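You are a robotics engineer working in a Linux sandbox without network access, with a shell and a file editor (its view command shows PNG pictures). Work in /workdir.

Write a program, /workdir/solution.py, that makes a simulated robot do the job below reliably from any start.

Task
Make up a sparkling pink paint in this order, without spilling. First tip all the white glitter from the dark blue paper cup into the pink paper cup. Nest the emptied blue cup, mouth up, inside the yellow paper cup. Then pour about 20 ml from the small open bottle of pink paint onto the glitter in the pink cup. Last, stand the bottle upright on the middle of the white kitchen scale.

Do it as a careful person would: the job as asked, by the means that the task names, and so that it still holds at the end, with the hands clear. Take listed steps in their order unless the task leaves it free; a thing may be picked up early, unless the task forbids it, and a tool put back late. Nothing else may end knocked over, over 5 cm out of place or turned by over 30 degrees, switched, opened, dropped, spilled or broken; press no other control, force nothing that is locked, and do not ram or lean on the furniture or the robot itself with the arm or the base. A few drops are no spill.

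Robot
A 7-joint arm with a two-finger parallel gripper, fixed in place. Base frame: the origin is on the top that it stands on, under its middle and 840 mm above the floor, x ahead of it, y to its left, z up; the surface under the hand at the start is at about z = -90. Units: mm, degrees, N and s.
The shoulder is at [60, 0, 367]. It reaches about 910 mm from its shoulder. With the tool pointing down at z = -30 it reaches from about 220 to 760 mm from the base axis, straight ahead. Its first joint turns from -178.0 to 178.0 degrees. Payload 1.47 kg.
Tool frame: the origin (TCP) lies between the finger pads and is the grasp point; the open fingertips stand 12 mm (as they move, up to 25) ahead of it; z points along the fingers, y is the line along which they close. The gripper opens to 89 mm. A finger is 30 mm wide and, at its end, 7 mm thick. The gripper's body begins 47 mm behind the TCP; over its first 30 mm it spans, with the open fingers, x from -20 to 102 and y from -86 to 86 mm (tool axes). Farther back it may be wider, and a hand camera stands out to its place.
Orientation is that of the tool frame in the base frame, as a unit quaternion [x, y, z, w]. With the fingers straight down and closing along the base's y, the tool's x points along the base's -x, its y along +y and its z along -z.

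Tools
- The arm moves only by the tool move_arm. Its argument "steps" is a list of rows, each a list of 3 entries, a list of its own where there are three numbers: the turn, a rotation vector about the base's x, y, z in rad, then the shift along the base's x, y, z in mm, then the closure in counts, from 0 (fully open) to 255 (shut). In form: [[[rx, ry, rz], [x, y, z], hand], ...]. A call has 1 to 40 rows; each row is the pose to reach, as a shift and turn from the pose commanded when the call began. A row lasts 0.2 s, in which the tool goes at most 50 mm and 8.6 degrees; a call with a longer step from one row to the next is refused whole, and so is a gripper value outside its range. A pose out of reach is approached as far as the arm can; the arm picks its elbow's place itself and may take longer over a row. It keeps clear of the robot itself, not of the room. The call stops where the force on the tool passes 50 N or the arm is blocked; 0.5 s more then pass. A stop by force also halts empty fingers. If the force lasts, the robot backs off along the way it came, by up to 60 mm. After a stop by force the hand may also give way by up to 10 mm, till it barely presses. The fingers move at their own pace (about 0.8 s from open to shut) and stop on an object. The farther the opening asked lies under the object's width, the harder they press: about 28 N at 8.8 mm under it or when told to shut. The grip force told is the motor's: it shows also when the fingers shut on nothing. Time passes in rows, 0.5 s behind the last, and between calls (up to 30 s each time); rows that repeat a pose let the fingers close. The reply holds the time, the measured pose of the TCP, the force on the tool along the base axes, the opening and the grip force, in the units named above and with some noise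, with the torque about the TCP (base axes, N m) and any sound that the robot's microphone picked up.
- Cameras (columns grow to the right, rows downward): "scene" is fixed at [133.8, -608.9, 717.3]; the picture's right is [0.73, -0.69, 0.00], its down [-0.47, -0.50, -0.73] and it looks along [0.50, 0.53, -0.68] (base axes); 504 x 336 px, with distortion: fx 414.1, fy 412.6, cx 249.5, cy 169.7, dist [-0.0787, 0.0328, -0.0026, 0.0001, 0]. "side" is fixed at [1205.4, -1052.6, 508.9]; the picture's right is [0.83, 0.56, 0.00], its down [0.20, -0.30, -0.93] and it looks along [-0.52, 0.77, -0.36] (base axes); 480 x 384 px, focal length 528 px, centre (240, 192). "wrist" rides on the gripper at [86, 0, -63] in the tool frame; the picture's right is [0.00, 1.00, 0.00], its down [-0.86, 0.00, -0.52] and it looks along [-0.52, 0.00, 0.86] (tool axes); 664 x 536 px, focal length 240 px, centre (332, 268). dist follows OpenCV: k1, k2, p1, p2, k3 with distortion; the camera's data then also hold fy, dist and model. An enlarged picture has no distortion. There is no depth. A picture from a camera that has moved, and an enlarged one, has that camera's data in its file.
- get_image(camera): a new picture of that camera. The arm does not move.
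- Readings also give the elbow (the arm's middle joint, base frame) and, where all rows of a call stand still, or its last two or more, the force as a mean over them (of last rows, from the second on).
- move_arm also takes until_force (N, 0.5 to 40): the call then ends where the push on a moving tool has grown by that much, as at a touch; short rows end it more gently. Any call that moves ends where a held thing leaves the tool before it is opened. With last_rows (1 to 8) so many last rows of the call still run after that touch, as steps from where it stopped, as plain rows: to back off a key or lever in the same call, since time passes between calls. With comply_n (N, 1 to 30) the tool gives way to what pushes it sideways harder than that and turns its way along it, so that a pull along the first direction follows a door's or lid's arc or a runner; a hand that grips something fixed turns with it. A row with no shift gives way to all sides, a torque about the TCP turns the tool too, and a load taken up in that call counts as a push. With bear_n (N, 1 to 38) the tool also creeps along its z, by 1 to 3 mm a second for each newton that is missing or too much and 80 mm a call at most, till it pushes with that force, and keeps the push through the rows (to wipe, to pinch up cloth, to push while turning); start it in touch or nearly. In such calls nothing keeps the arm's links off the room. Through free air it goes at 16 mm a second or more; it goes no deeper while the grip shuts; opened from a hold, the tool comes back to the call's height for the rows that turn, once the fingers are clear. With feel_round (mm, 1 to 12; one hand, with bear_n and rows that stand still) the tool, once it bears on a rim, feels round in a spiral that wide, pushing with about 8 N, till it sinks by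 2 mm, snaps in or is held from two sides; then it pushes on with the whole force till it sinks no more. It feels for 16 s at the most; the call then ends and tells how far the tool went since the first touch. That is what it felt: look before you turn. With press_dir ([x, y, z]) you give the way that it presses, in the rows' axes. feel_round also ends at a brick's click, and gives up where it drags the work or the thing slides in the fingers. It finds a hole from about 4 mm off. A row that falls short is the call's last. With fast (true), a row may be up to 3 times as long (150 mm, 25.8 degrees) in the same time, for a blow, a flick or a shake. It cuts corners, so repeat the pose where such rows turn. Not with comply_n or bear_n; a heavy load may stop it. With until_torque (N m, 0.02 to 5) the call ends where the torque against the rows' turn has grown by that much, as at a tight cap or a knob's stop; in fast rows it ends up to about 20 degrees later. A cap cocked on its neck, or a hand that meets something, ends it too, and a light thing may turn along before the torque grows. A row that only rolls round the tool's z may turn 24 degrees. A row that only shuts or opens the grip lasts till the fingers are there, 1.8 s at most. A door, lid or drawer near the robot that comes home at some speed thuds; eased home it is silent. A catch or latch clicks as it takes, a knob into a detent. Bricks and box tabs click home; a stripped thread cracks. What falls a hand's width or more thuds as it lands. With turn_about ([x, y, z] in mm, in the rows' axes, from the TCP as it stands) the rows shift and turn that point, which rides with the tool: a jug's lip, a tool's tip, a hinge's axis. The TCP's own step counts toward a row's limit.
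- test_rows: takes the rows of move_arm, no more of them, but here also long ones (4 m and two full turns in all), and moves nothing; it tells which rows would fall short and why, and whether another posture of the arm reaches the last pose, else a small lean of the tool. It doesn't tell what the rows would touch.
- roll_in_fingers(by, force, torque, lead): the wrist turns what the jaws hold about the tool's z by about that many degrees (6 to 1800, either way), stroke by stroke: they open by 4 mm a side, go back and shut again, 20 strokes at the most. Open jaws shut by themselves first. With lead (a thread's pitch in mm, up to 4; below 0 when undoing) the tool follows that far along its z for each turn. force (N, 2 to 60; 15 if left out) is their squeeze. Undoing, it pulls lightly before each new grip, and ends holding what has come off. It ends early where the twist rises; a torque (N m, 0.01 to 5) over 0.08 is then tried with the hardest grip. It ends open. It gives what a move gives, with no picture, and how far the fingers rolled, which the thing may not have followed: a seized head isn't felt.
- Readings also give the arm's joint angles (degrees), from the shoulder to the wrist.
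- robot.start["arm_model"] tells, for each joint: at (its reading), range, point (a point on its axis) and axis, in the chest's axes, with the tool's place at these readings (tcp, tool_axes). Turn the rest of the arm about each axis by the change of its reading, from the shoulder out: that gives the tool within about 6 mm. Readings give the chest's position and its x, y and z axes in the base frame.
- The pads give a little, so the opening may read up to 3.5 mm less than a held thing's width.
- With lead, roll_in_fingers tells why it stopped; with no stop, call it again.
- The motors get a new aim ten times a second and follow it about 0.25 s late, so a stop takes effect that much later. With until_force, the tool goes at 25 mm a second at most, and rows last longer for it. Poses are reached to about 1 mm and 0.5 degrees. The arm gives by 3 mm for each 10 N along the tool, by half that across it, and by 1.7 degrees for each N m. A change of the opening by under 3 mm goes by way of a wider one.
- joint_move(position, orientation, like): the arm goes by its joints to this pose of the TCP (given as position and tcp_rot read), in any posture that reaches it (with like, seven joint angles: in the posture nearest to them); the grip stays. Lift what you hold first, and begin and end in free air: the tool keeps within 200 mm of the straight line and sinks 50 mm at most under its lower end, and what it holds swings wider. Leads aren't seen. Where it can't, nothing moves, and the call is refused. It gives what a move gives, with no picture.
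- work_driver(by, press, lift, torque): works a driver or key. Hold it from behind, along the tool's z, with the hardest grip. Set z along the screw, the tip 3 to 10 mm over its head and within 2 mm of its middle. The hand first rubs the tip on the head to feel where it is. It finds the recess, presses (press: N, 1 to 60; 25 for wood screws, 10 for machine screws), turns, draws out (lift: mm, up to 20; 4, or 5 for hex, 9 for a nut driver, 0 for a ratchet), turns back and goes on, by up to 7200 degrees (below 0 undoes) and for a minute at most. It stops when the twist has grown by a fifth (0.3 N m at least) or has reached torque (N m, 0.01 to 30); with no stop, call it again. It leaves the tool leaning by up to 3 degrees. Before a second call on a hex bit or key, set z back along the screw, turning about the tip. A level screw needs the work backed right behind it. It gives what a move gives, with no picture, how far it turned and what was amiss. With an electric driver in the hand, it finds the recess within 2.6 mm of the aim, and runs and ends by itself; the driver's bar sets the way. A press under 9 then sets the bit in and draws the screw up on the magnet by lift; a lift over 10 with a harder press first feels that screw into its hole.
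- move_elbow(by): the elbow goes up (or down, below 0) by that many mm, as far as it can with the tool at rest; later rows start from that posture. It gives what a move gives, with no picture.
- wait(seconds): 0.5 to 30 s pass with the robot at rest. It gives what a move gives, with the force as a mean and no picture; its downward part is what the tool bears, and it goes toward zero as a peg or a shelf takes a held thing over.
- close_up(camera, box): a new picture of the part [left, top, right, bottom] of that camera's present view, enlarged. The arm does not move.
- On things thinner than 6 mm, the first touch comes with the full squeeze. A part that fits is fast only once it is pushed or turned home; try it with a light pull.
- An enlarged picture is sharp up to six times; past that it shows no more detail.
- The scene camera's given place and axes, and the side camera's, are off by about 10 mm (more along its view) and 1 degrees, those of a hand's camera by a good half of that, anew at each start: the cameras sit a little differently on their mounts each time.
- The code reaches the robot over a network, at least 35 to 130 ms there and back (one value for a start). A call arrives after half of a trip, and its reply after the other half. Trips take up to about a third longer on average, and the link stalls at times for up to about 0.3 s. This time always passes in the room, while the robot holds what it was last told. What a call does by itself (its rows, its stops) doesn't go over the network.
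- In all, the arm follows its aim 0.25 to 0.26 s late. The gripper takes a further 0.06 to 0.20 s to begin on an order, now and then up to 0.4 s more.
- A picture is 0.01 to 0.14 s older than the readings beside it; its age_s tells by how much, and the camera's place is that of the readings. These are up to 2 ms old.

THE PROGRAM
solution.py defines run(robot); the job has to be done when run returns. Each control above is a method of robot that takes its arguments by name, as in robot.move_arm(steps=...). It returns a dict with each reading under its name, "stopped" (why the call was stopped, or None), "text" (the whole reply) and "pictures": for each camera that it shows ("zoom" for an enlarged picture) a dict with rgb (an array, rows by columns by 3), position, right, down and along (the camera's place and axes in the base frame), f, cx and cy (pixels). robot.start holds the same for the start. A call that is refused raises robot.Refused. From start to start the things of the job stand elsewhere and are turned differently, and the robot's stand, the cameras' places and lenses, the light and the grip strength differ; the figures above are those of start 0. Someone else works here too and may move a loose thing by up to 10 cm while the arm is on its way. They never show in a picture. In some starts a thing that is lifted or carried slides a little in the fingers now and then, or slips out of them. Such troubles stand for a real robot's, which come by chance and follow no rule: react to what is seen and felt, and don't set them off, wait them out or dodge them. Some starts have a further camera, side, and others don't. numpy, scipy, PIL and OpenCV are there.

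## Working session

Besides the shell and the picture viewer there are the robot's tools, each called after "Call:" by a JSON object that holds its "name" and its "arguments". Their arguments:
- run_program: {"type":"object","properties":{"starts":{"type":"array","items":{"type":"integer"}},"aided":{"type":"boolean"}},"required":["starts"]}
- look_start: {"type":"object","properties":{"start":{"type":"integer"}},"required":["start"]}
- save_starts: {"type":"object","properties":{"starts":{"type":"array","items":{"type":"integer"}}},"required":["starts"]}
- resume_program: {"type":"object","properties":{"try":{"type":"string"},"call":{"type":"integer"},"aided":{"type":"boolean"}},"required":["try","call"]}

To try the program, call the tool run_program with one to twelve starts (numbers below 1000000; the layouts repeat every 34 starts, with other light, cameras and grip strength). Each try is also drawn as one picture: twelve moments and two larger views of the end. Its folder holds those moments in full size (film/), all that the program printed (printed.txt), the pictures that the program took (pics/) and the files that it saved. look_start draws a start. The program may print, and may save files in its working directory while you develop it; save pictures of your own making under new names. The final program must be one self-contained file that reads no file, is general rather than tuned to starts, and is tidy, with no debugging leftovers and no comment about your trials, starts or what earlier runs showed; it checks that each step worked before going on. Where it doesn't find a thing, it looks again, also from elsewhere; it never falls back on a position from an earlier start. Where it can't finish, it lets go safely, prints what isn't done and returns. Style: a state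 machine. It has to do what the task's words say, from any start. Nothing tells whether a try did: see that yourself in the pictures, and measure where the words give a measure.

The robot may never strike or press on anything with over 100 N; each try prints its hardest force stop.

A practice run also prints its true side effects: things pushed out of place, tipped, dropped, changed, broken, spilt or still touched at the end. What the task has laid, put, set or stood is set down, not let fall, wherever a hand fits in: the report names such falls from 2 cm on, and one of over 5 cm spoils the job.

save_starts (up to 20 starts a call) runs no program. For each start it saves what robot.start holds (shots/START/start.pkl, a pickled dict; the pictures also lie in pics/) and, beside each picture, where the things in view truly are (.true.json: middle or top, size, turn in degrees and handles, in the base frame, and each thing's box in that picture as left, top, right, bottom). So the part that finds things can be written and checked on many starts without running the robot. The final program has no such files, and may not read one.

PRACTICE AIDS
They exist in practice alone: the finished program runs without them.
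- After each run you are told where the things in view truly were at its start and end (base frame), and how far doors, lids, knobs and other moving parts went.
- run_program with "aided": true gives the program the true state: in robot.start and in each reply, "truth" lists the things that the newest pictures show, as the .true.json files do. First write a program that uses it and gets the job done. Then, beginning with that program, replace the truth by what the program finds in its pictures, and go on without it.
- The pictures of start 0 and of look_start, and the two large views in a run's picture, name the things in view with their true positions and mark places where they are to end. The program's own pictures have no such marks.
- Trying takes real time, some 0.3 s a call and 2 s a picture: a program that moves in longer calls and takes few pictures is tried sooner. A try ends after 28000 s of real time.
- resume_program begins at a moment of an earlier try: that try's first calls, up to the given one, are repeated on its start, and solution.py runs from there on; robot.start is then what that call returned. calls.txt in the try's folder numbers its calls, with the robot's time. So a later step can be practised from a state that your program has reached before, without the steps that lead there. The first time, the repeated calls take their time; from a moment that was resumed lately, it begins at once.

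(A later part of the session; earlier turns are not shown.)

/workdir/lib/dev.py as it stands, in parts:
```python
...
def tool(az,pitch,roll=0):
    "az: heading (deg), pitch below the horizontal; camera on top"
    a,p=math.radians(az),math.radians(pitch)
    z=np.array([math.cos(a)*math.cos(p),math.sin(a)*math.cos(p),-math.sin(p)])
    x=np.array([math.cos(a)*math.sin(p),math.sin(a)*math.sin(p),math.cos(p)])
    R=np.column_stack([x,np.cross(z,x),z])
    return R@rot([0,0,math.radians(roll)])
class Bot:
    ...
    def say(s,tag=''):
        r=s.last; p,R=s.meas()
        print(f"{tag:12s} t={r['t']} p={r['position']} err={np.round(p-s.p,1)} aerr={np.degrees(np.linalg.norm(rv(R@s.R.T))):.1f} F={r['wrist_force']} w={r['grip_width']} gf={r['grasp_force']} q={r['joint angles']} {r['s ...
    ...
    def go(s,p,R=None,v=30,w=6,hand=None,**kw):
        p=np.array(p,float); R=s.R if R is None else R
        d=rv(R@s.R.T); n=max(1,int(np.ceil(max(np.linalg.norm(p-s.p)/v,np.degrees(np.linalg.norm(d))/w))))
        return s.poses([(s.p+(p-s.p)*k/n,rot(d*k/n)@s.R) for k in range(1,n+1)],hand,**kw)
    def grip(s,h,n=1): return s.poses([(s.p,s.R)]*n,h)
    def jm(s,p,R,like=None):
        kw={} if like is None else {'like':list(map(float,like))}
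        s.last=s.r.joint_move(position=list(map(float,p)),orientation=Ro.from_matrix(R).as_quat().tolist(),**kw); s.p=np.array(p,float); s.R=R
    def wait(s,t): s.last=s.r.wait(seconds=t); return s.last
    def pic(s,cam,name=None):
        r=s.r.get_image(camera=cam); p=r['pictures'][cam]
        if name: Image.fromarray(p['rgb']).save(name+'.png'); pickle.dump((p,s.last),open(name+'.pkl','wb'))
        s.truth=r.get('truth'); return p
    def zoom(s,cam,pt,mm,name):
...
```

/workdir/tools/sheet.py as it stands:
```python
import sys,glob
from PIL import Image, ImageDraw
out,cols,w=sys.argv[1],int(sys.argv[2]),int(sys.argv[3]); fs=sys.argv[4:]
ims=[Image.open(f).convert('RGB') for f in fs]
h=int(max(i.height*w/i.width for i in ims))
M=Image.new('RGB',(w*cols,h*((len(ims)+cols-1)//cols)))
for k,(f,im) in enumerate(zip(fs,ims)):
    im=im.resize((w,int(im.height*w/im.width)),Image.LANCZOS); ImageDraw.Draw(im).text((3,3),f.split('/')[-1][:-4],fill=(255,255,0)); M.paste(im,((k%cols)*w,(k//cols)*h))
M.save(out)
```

```bash
cd /workdir; cat > solution.py <<'E'
import sys; sys.path.insert(0,'/workdir/lib')
from dev import *
def run(robot):
    b=Bot(robot)
    T=robot.start['truth']; cups=[np.array(t['centre']) for t in T if t['name']=='paper cup']; blue,pink,yel=cups
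    def th(i=0):
        b.wait(0.5); t=[t for t in b.last['truth'] if t['name']=='paper cup']; print('     ',[(x['centre'],x['tilt']) for x in t])
    az=np.degrees(np.arctan2(blue[1],blue[0]-60))
    b.jm([blue[0],blue[1],150],tool(az,90),like=[az,0,0,100,0,70,0]); b.say('over')
    b.zoom('side',blue,45,'geo_blue'); b.zoom('side',[609,-305,-46],55,'geo_bot')
    R=tool(az,45); g=np.array([blue[0],blue[1],-25.])
    b.go(g-R[:,2]*90,R); b.go(g,v=15); b.say('at')
    b.grip(72,3); b.say('h72')
    b.last=robot.move_arm(steps=[[[0,0,0],[0,0,0],h] for h in (82,92,102,112)]); b.hand=112; b.say('h112')
    for i in range(3): b.wait(0.5); b.say('wait')
    b.go(g+[0,0,110],v=15); b.say('lift'); b.pic('wrist','a0'); th()
    b.go([yel[0],yel[1],85],tool(15,45)); b.say('oy'); b.pic('wrist','a1'); th()
    b.go([yel[0],yel[1],25]); b.say('oy')
    b.go([yel[0],yel[1],-20],v=3,until_force=2); b.say('touch'); b.zoom('side',b.p,70,'n0'); th()
    b.grip(40,3); b.zoom('side',b.p,70,'n1');th()
    b.wait(5); th()
    b.go(b.p+[0,0,80]); th()
    b.go([yel[0],yel[1],50],tool(15,90),hand=90); b.say('above'); th()
    for f in (2,4,8):
        b.go([yel[0],yel[1],-10],v=2,until_force=f); b.say('push'); print(b.wait(2)['mean force']); th()
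    b.zoom('side',b.p,70,'n2')
    b.go(b.p+[0,0,80]); th(); b.zoom('side',yel,70,'n3')
    b.go([pink[0]-60,pink[1],30],tool(0,59),hand=0); b.pic('wrist','a6'); b.zoom('wrist',pink,50,'a7')
E
```

```text
(no output)
```

Call:
{"name": "run_program", "arguments": {"starts": [6], "aided": true}}

```text
start 6: the program ran to its end; ended at 64 s after 45 calls; force stops 0; side effects: none; picture: runs/007_start6/film.png
truly, at the start (base frame, mm): paper cup middle [723.0, -168.0, -54.0], turned -56.0 degrees; paper cup middle [626.0, -12.0, -54.0], turned 163.0 degrees; paper cup middle [620.0, 110.0, -54.0], turned -134.0 degrees; paint bottle middle [609.0, -305.0, -46.0], turned 27.0 degrees; kitchen scale pan top [408.0, 28.0, -72.0], turned 0.0 degrees
truly, at the end (base frame, mm): paper cup middle [622.0, 109.0, -31.0], turned -25.0 degrees; paper cup middle [626.0, -12.0, -54.0], turned 163.0 degrees; paper cup middle [622.0, 109.0, -54.0], turned -137.0 degrees; paint bottle middle [609.0, -305.0, -46.0], turned 27.0 degrees; kitchen scale pan top [408.0, 28.0, -72.0], turned 0.0 degrees; kitchen scale tare button middle [463.0, -76.0, -71.0], slid to -0.0 (shut 0.0, open 2.0); kitchen scale middle [408.0, 10.0, -81.0], turned 0.0 degrees; fabric blossom middle [847.0, -18.0, -84.0], turned 50.0 degrees; fabric blossom middle [846.0, -81.0, -84.0], turned 0.0 degrees; paper plate middle [878.0, -50.0, -82.0], turned 0.0 degrees; lamp cord middle [713.0, 275.0, -65.0]; lamp plug middle [630.0, 338.0, 70.0], turned 0.0 degrees; paper plate middle [878.0, 145.0, -82.0], turned 0.0 degrees; sponge middle [180.0, 10.0, 16.0]
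truly, parts that move: kitchen scale tare button slides from 0 (shut) to 2 (open) mm: -0 at the start, -0 to -0 on the way, -0 at the end; lamp button slides from 0 (shut) to 3 (open) mm: -0 at the start, -0 to -0 on the way, -0 at the end
ce on the tool changed by as much as was asked; the commanded pose now lies on the row's line, as far along as the tool got 
      [([622.0, 110.0, -21.0], 0), ([626.0, -12.0, -54.0], 0), ([621.0, 111.0, -54.0], 0)]
      [([621.0, 110.0, -30.0], 0), ([626.0, -12.0, -54.0], 0), ([621.0, 110.0, -54.0], 0)]
      [([621.0, 110.0, -30.0], 0), ([626.0, -12.0, -54.0], 0), ([621.0, 110.0, -54.0], 0)]
      [([621.0, 110.0, -30.0], 0), ([626.0, -12.0, -54.0], 0), ([621.0, 110.0, -54.0], 0)]
above        t=39.0 p=[620.4, 109.5, 49.8] err=[ 0.4 -0.5 -0.2] aerr=0.2 F=[-0.2, 0.1, -0.2] w=57.6 gf=0.0 q=[11.3, 44.3, -0.3, 102.4, 0.0, 33.2, -3.9]  
      [([621.0, 110.0, -30.0], 0), ([626.0, -12.0, -54.0], 0), ([621.0, 110.0, -54.0], 0)]
STOP stopped in row 26: the force on the tool changed by as much as was asked; the commanded pose now lies on the row's line, as far along as the tool got
push         t=45.9 p=[620.8, 110.6, 2.1] err=[0. 0. 0.] aerr=0.0 F=[0.3, -1.0, 1.0] w=57.6 gf=0.3 q=[11.3, 51.1, -0.2, 99.8, 0.0, 29.0, -3.7] stopped in row 26: the force on the tool changed by as much as was asked; the commanded pose now lies on the row's line, as far along as the tool got 
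[-0.01, 0.11, 0.15]
      [([621.0, 110.0, -31.0], 0), ([626.0, -12.0, -54.0], 0), ([621.0, 110.0, -54.0], 0)]
STOP stopped in row 3: the force on the tool changed by as much as was asked; the commanded pose now lies on the row's line, as far along as the tool got
push         t=50.7 p=[620.7, 110.6, 2.3] err=[0. 0. 0.] aerr=0.0 F=[0.1, 1.1, 1.0] w=57.6 gf=0.4 q=[11.3, 51.0, -0.2, 100.0, 0.0, 28.9, -3.7] stopped in row 3: the force on the tool changed by as much as was asked; the commanded pose now lies on the row's line, as far along as the tool got 
[0.11, 0.18, 1.39]
      [([621.0, 110.0, -31.0], 0), ([626.0, -12.0, -54.0], 0), ([621.0, 110.0, -54.0], 0)]
STOP stopped in row 4: the force on the tool changed by as much as was asked; the commanded pose now lies on the row's line, as far along as the tool got
push         t=55.7 p=[620.9, 110.4, 2.0] err=[0. 0. 0.] aerr=0.0 F=[0.6, -0.9, 1.6] w=58.0 gf=0.3 q=[11.3, 51.1, -0.1, 99.8, 0.0, 28.9, -3.8] stopped in row 4: the force on the tool changed by as much as was asked; the commanded pose now lies on the row's line, as far along as the tool got 
[0.04, -0.01, 1.88]
      [([621.0, 110.0, -31.0], 0), ([626.0, -12.0, -54.0], 0), ([621.0, 110.0, -54.0], 0)]
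      [([622.0, 109.0, -31.0], 0), ([626.0, -12.0, -54.0], 0), ([622.0, 109.0, -54.0], 0)]
```

```bash
cd /workdir/runs/007_start6; cut -c1-110 printed.txt | head -16; python3 ../../tools/sheet.py ../../view/s.png 3 600 geo_blue.png geo_bot.png a1.png n0.png n3.png a7.png
```

```text
over         t=3.1 p=[723.8, -167.9, 150.2] err=[0.8 0.1 0.2] aerr=0.2 F=[1.1, -0.9, 0.5] w=89.0 gf=0.1 q=[-14
at           t=7.7 p=[723.9, -167.7, -25.1] err=[ 0.9  0.3 -0.1] aerr=0.2 F=[-1.0, -1.5, -0.6] w=89.0 gf=0.1 q
h72          t=9.2 p=[723.8, -167.9, -25.2] err=[ 0.8  0.1 -0.2] aerr=0.2 F=[-0.7, 0.5, -0.5] w=63.6 gf=0.2 q=
h112         t=10.6 p=[723.8, -167.7, -23.9] err=[0.8 0.3 1.1] aerr=0.2 F=[-1.3, -0.2, 2.4] w=49.7 gf=15.9 q=[
wait         t=11.6 p=[723.5, -167.7, -25.6] err=[ 0.5  0.3 -0.6] aerr=0.3 F=[-0.2, 0.2, 0.7] w=49.2 gf=10.8 q
wait         t=12.7 p=[723.5, -167.7, -25.2] err=[ 0.5  0.3 -0.2] aerr=0.2 F=[-0.5, -0.1, 1.6] w=51.5 gf=3.6 q
wait         t=13.7 p=[723.5, -167.7, -25.1] err=[ 0.5  0.3 -0.1] aerr=0.2 F=[-0.6, 0.4, 2.9] w=50.7 gf=2.0 q=
lift         t=15.9 p=[721.5, -167.2, 85.1] err=[-1.5  0.8  0.1] aerr=0.2 F=[0.7, 0.3, 0.1] w=50.7 gf=1.6 q=[-
      [([724.0, -168.0, 56.0], 0), ([626.0, -12.0, -54.0], 0), ([620.0, 110.0, -54.0], 0)]
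oy           t=19.8 p=[618.6, 110.2, 84.5] err=[-1.4  0.2 -0.5] aerr=0.2 F=[-0.2, 0.9, -0.6] w=50.7 gf=1.7 q=[
      [([621.0, 111.0, 55.0], 0), ([626.0, -12.0, -54.0], 0), ([620.0, 110.0, -54.0], 0)]
oy           t=22.1 p=[618.7, 109.4, 25.0] err=[-1.3 -0.6  0. ] aerr=0.3 F=[0.7, -0.7, -0.2] w=50.7 gf=2.2 q=[
STOP stopped in row 7: the force on the tool changed by as much as was asked; the commanded pose now lies on t
touch        t=24.1 p=[619.7, 109.7, 7.5] err=[0. 0. 0.] aerr=0.0 F=[0.6, 0.1, 0.0] w=50.7 gf=2.2 q=[3.6, 59.1
      [([622.0, 110.0, -21.0], 0), ([626.0, -12.0, -54.0], 0), ([621.0, 111.0, -54.0], 0)]
      [([621.0, 110.0, -30.0], 0), ([626.0, -12.0, -54.0], 0), ([621.0, 110.0, -54.0], 0)]
```

View /workdir/view/s.png

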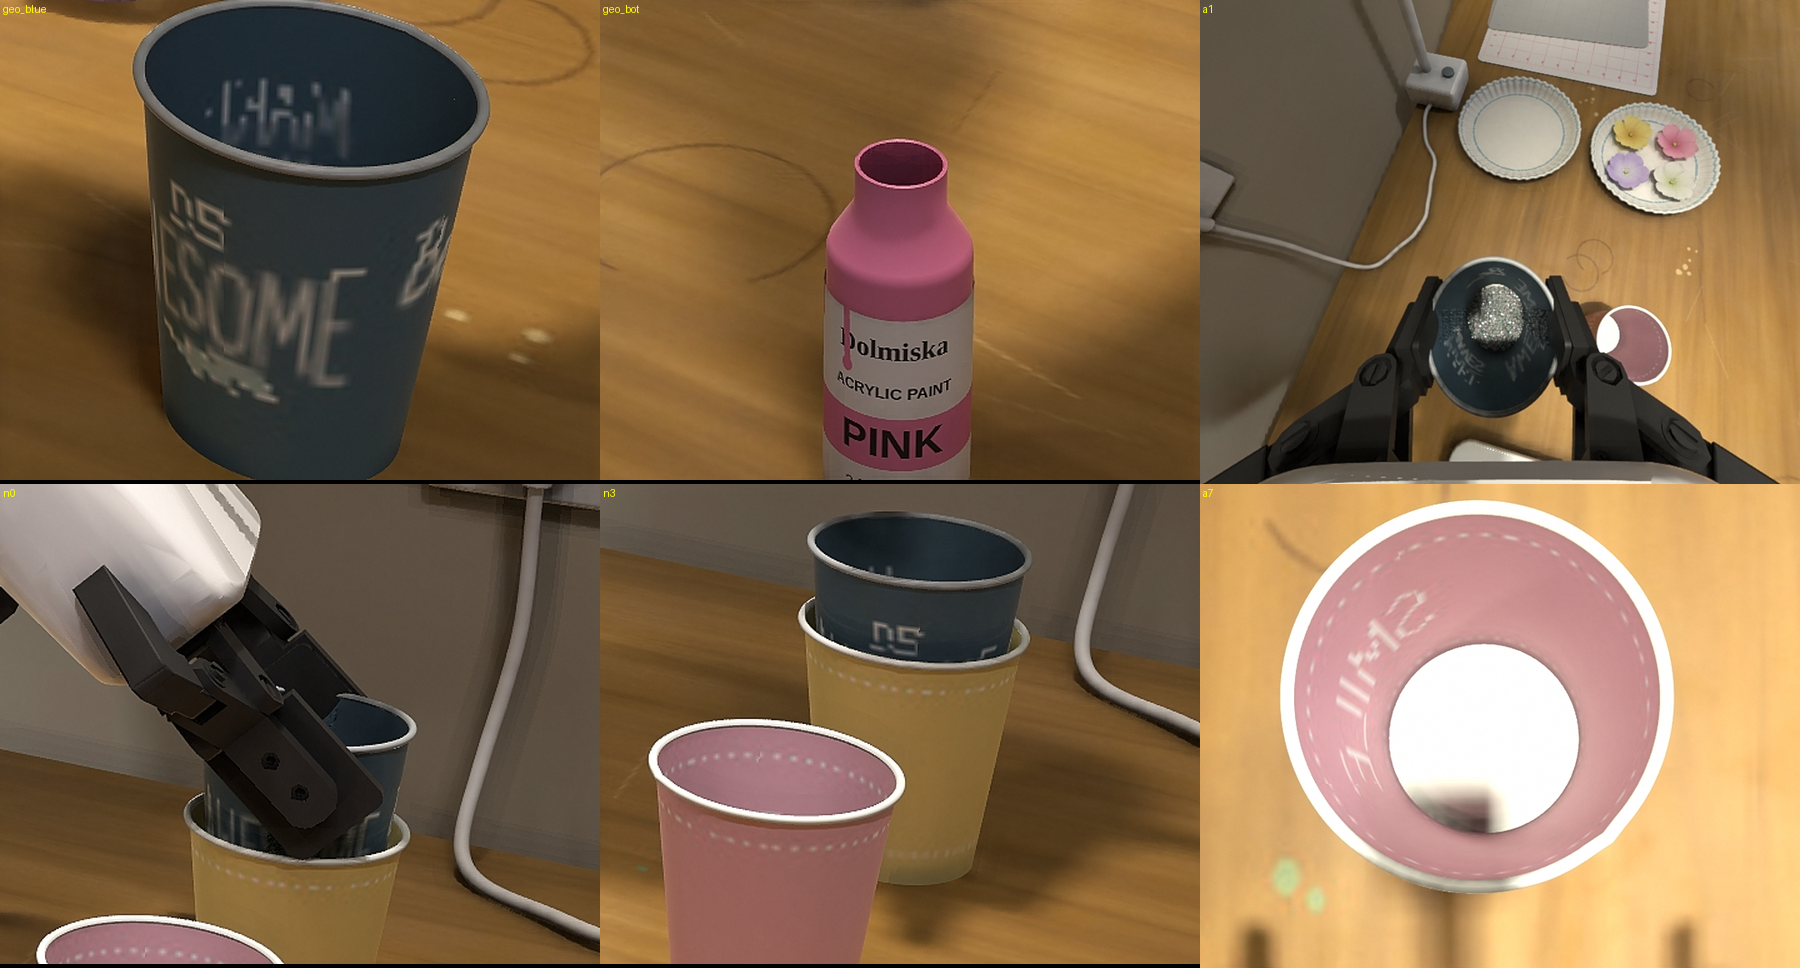

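```bash
cd /workdir; cat > solution.py <<'E'
import sys; sys.path.insert(0,'/workdir/lib')
from dev import *
def run(robot):
    b=Bot(robot); data=[]
    T=robot.start['truth']
    def where(T): return [np.array(t['centre']) for t in T if t['name'] in('paper cup','paint bottle')]
    th=where(T); pan=[np.array(t['top']) for t in T if t['name']=='kitchen scale pan'][0]
    def snap(tag):
        p=b.pic('wrist'); b.wait(0.5); data.append((tag,p,b.last,b.last['truth'])); print(tag,b.last['t'],b.last['position'],[w[:2].tolist() for w in where(b.last['truth'])],[t['top'] for t in b.last['truth'] if 'top' in t])
    data.append(('start',robot.start['pictures']['wrist'],{k:v for k,v in robot.start.items() if k!='pictures'},T))
    c=np.mean(th+[pan],0); az=np.degrees(np.arctan2(c[1],c[0]-60))
    def pol(r,a,z): return np.array([60+r*np.cos(np.radians(a)),r*np.sin(np.radians(a)),z])
    b.jm(pol(480,az,300),tool(az,70),like=[az,0,0,100,0,50,0]); snap('survey')
    b.go(pol(470,az-12,200),tool(az+20,55),v=45,w=8); snap('right')
    b.go(pol(470,az+5,200),tool(az-30,70),v=45,w=8); snap('left')
    for name,t in zip(['blue','pink','yellow','bottle','scale'],th+[pan]):
        a=np.degrees(np.arctan2(t[1],t[0]-60)); 
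        R=tool(a+(20 if name=='yellow' else 0),50 if name!='scale' else 70)
        b.go(np.r_[t[:2],-20]-R[:,2]*130,R,v=45,w=8); snap(name)
    pickle.dump((data,robot.start['pictures']),open('data.pkl','wb'))
E
```

```text
(no output)
```

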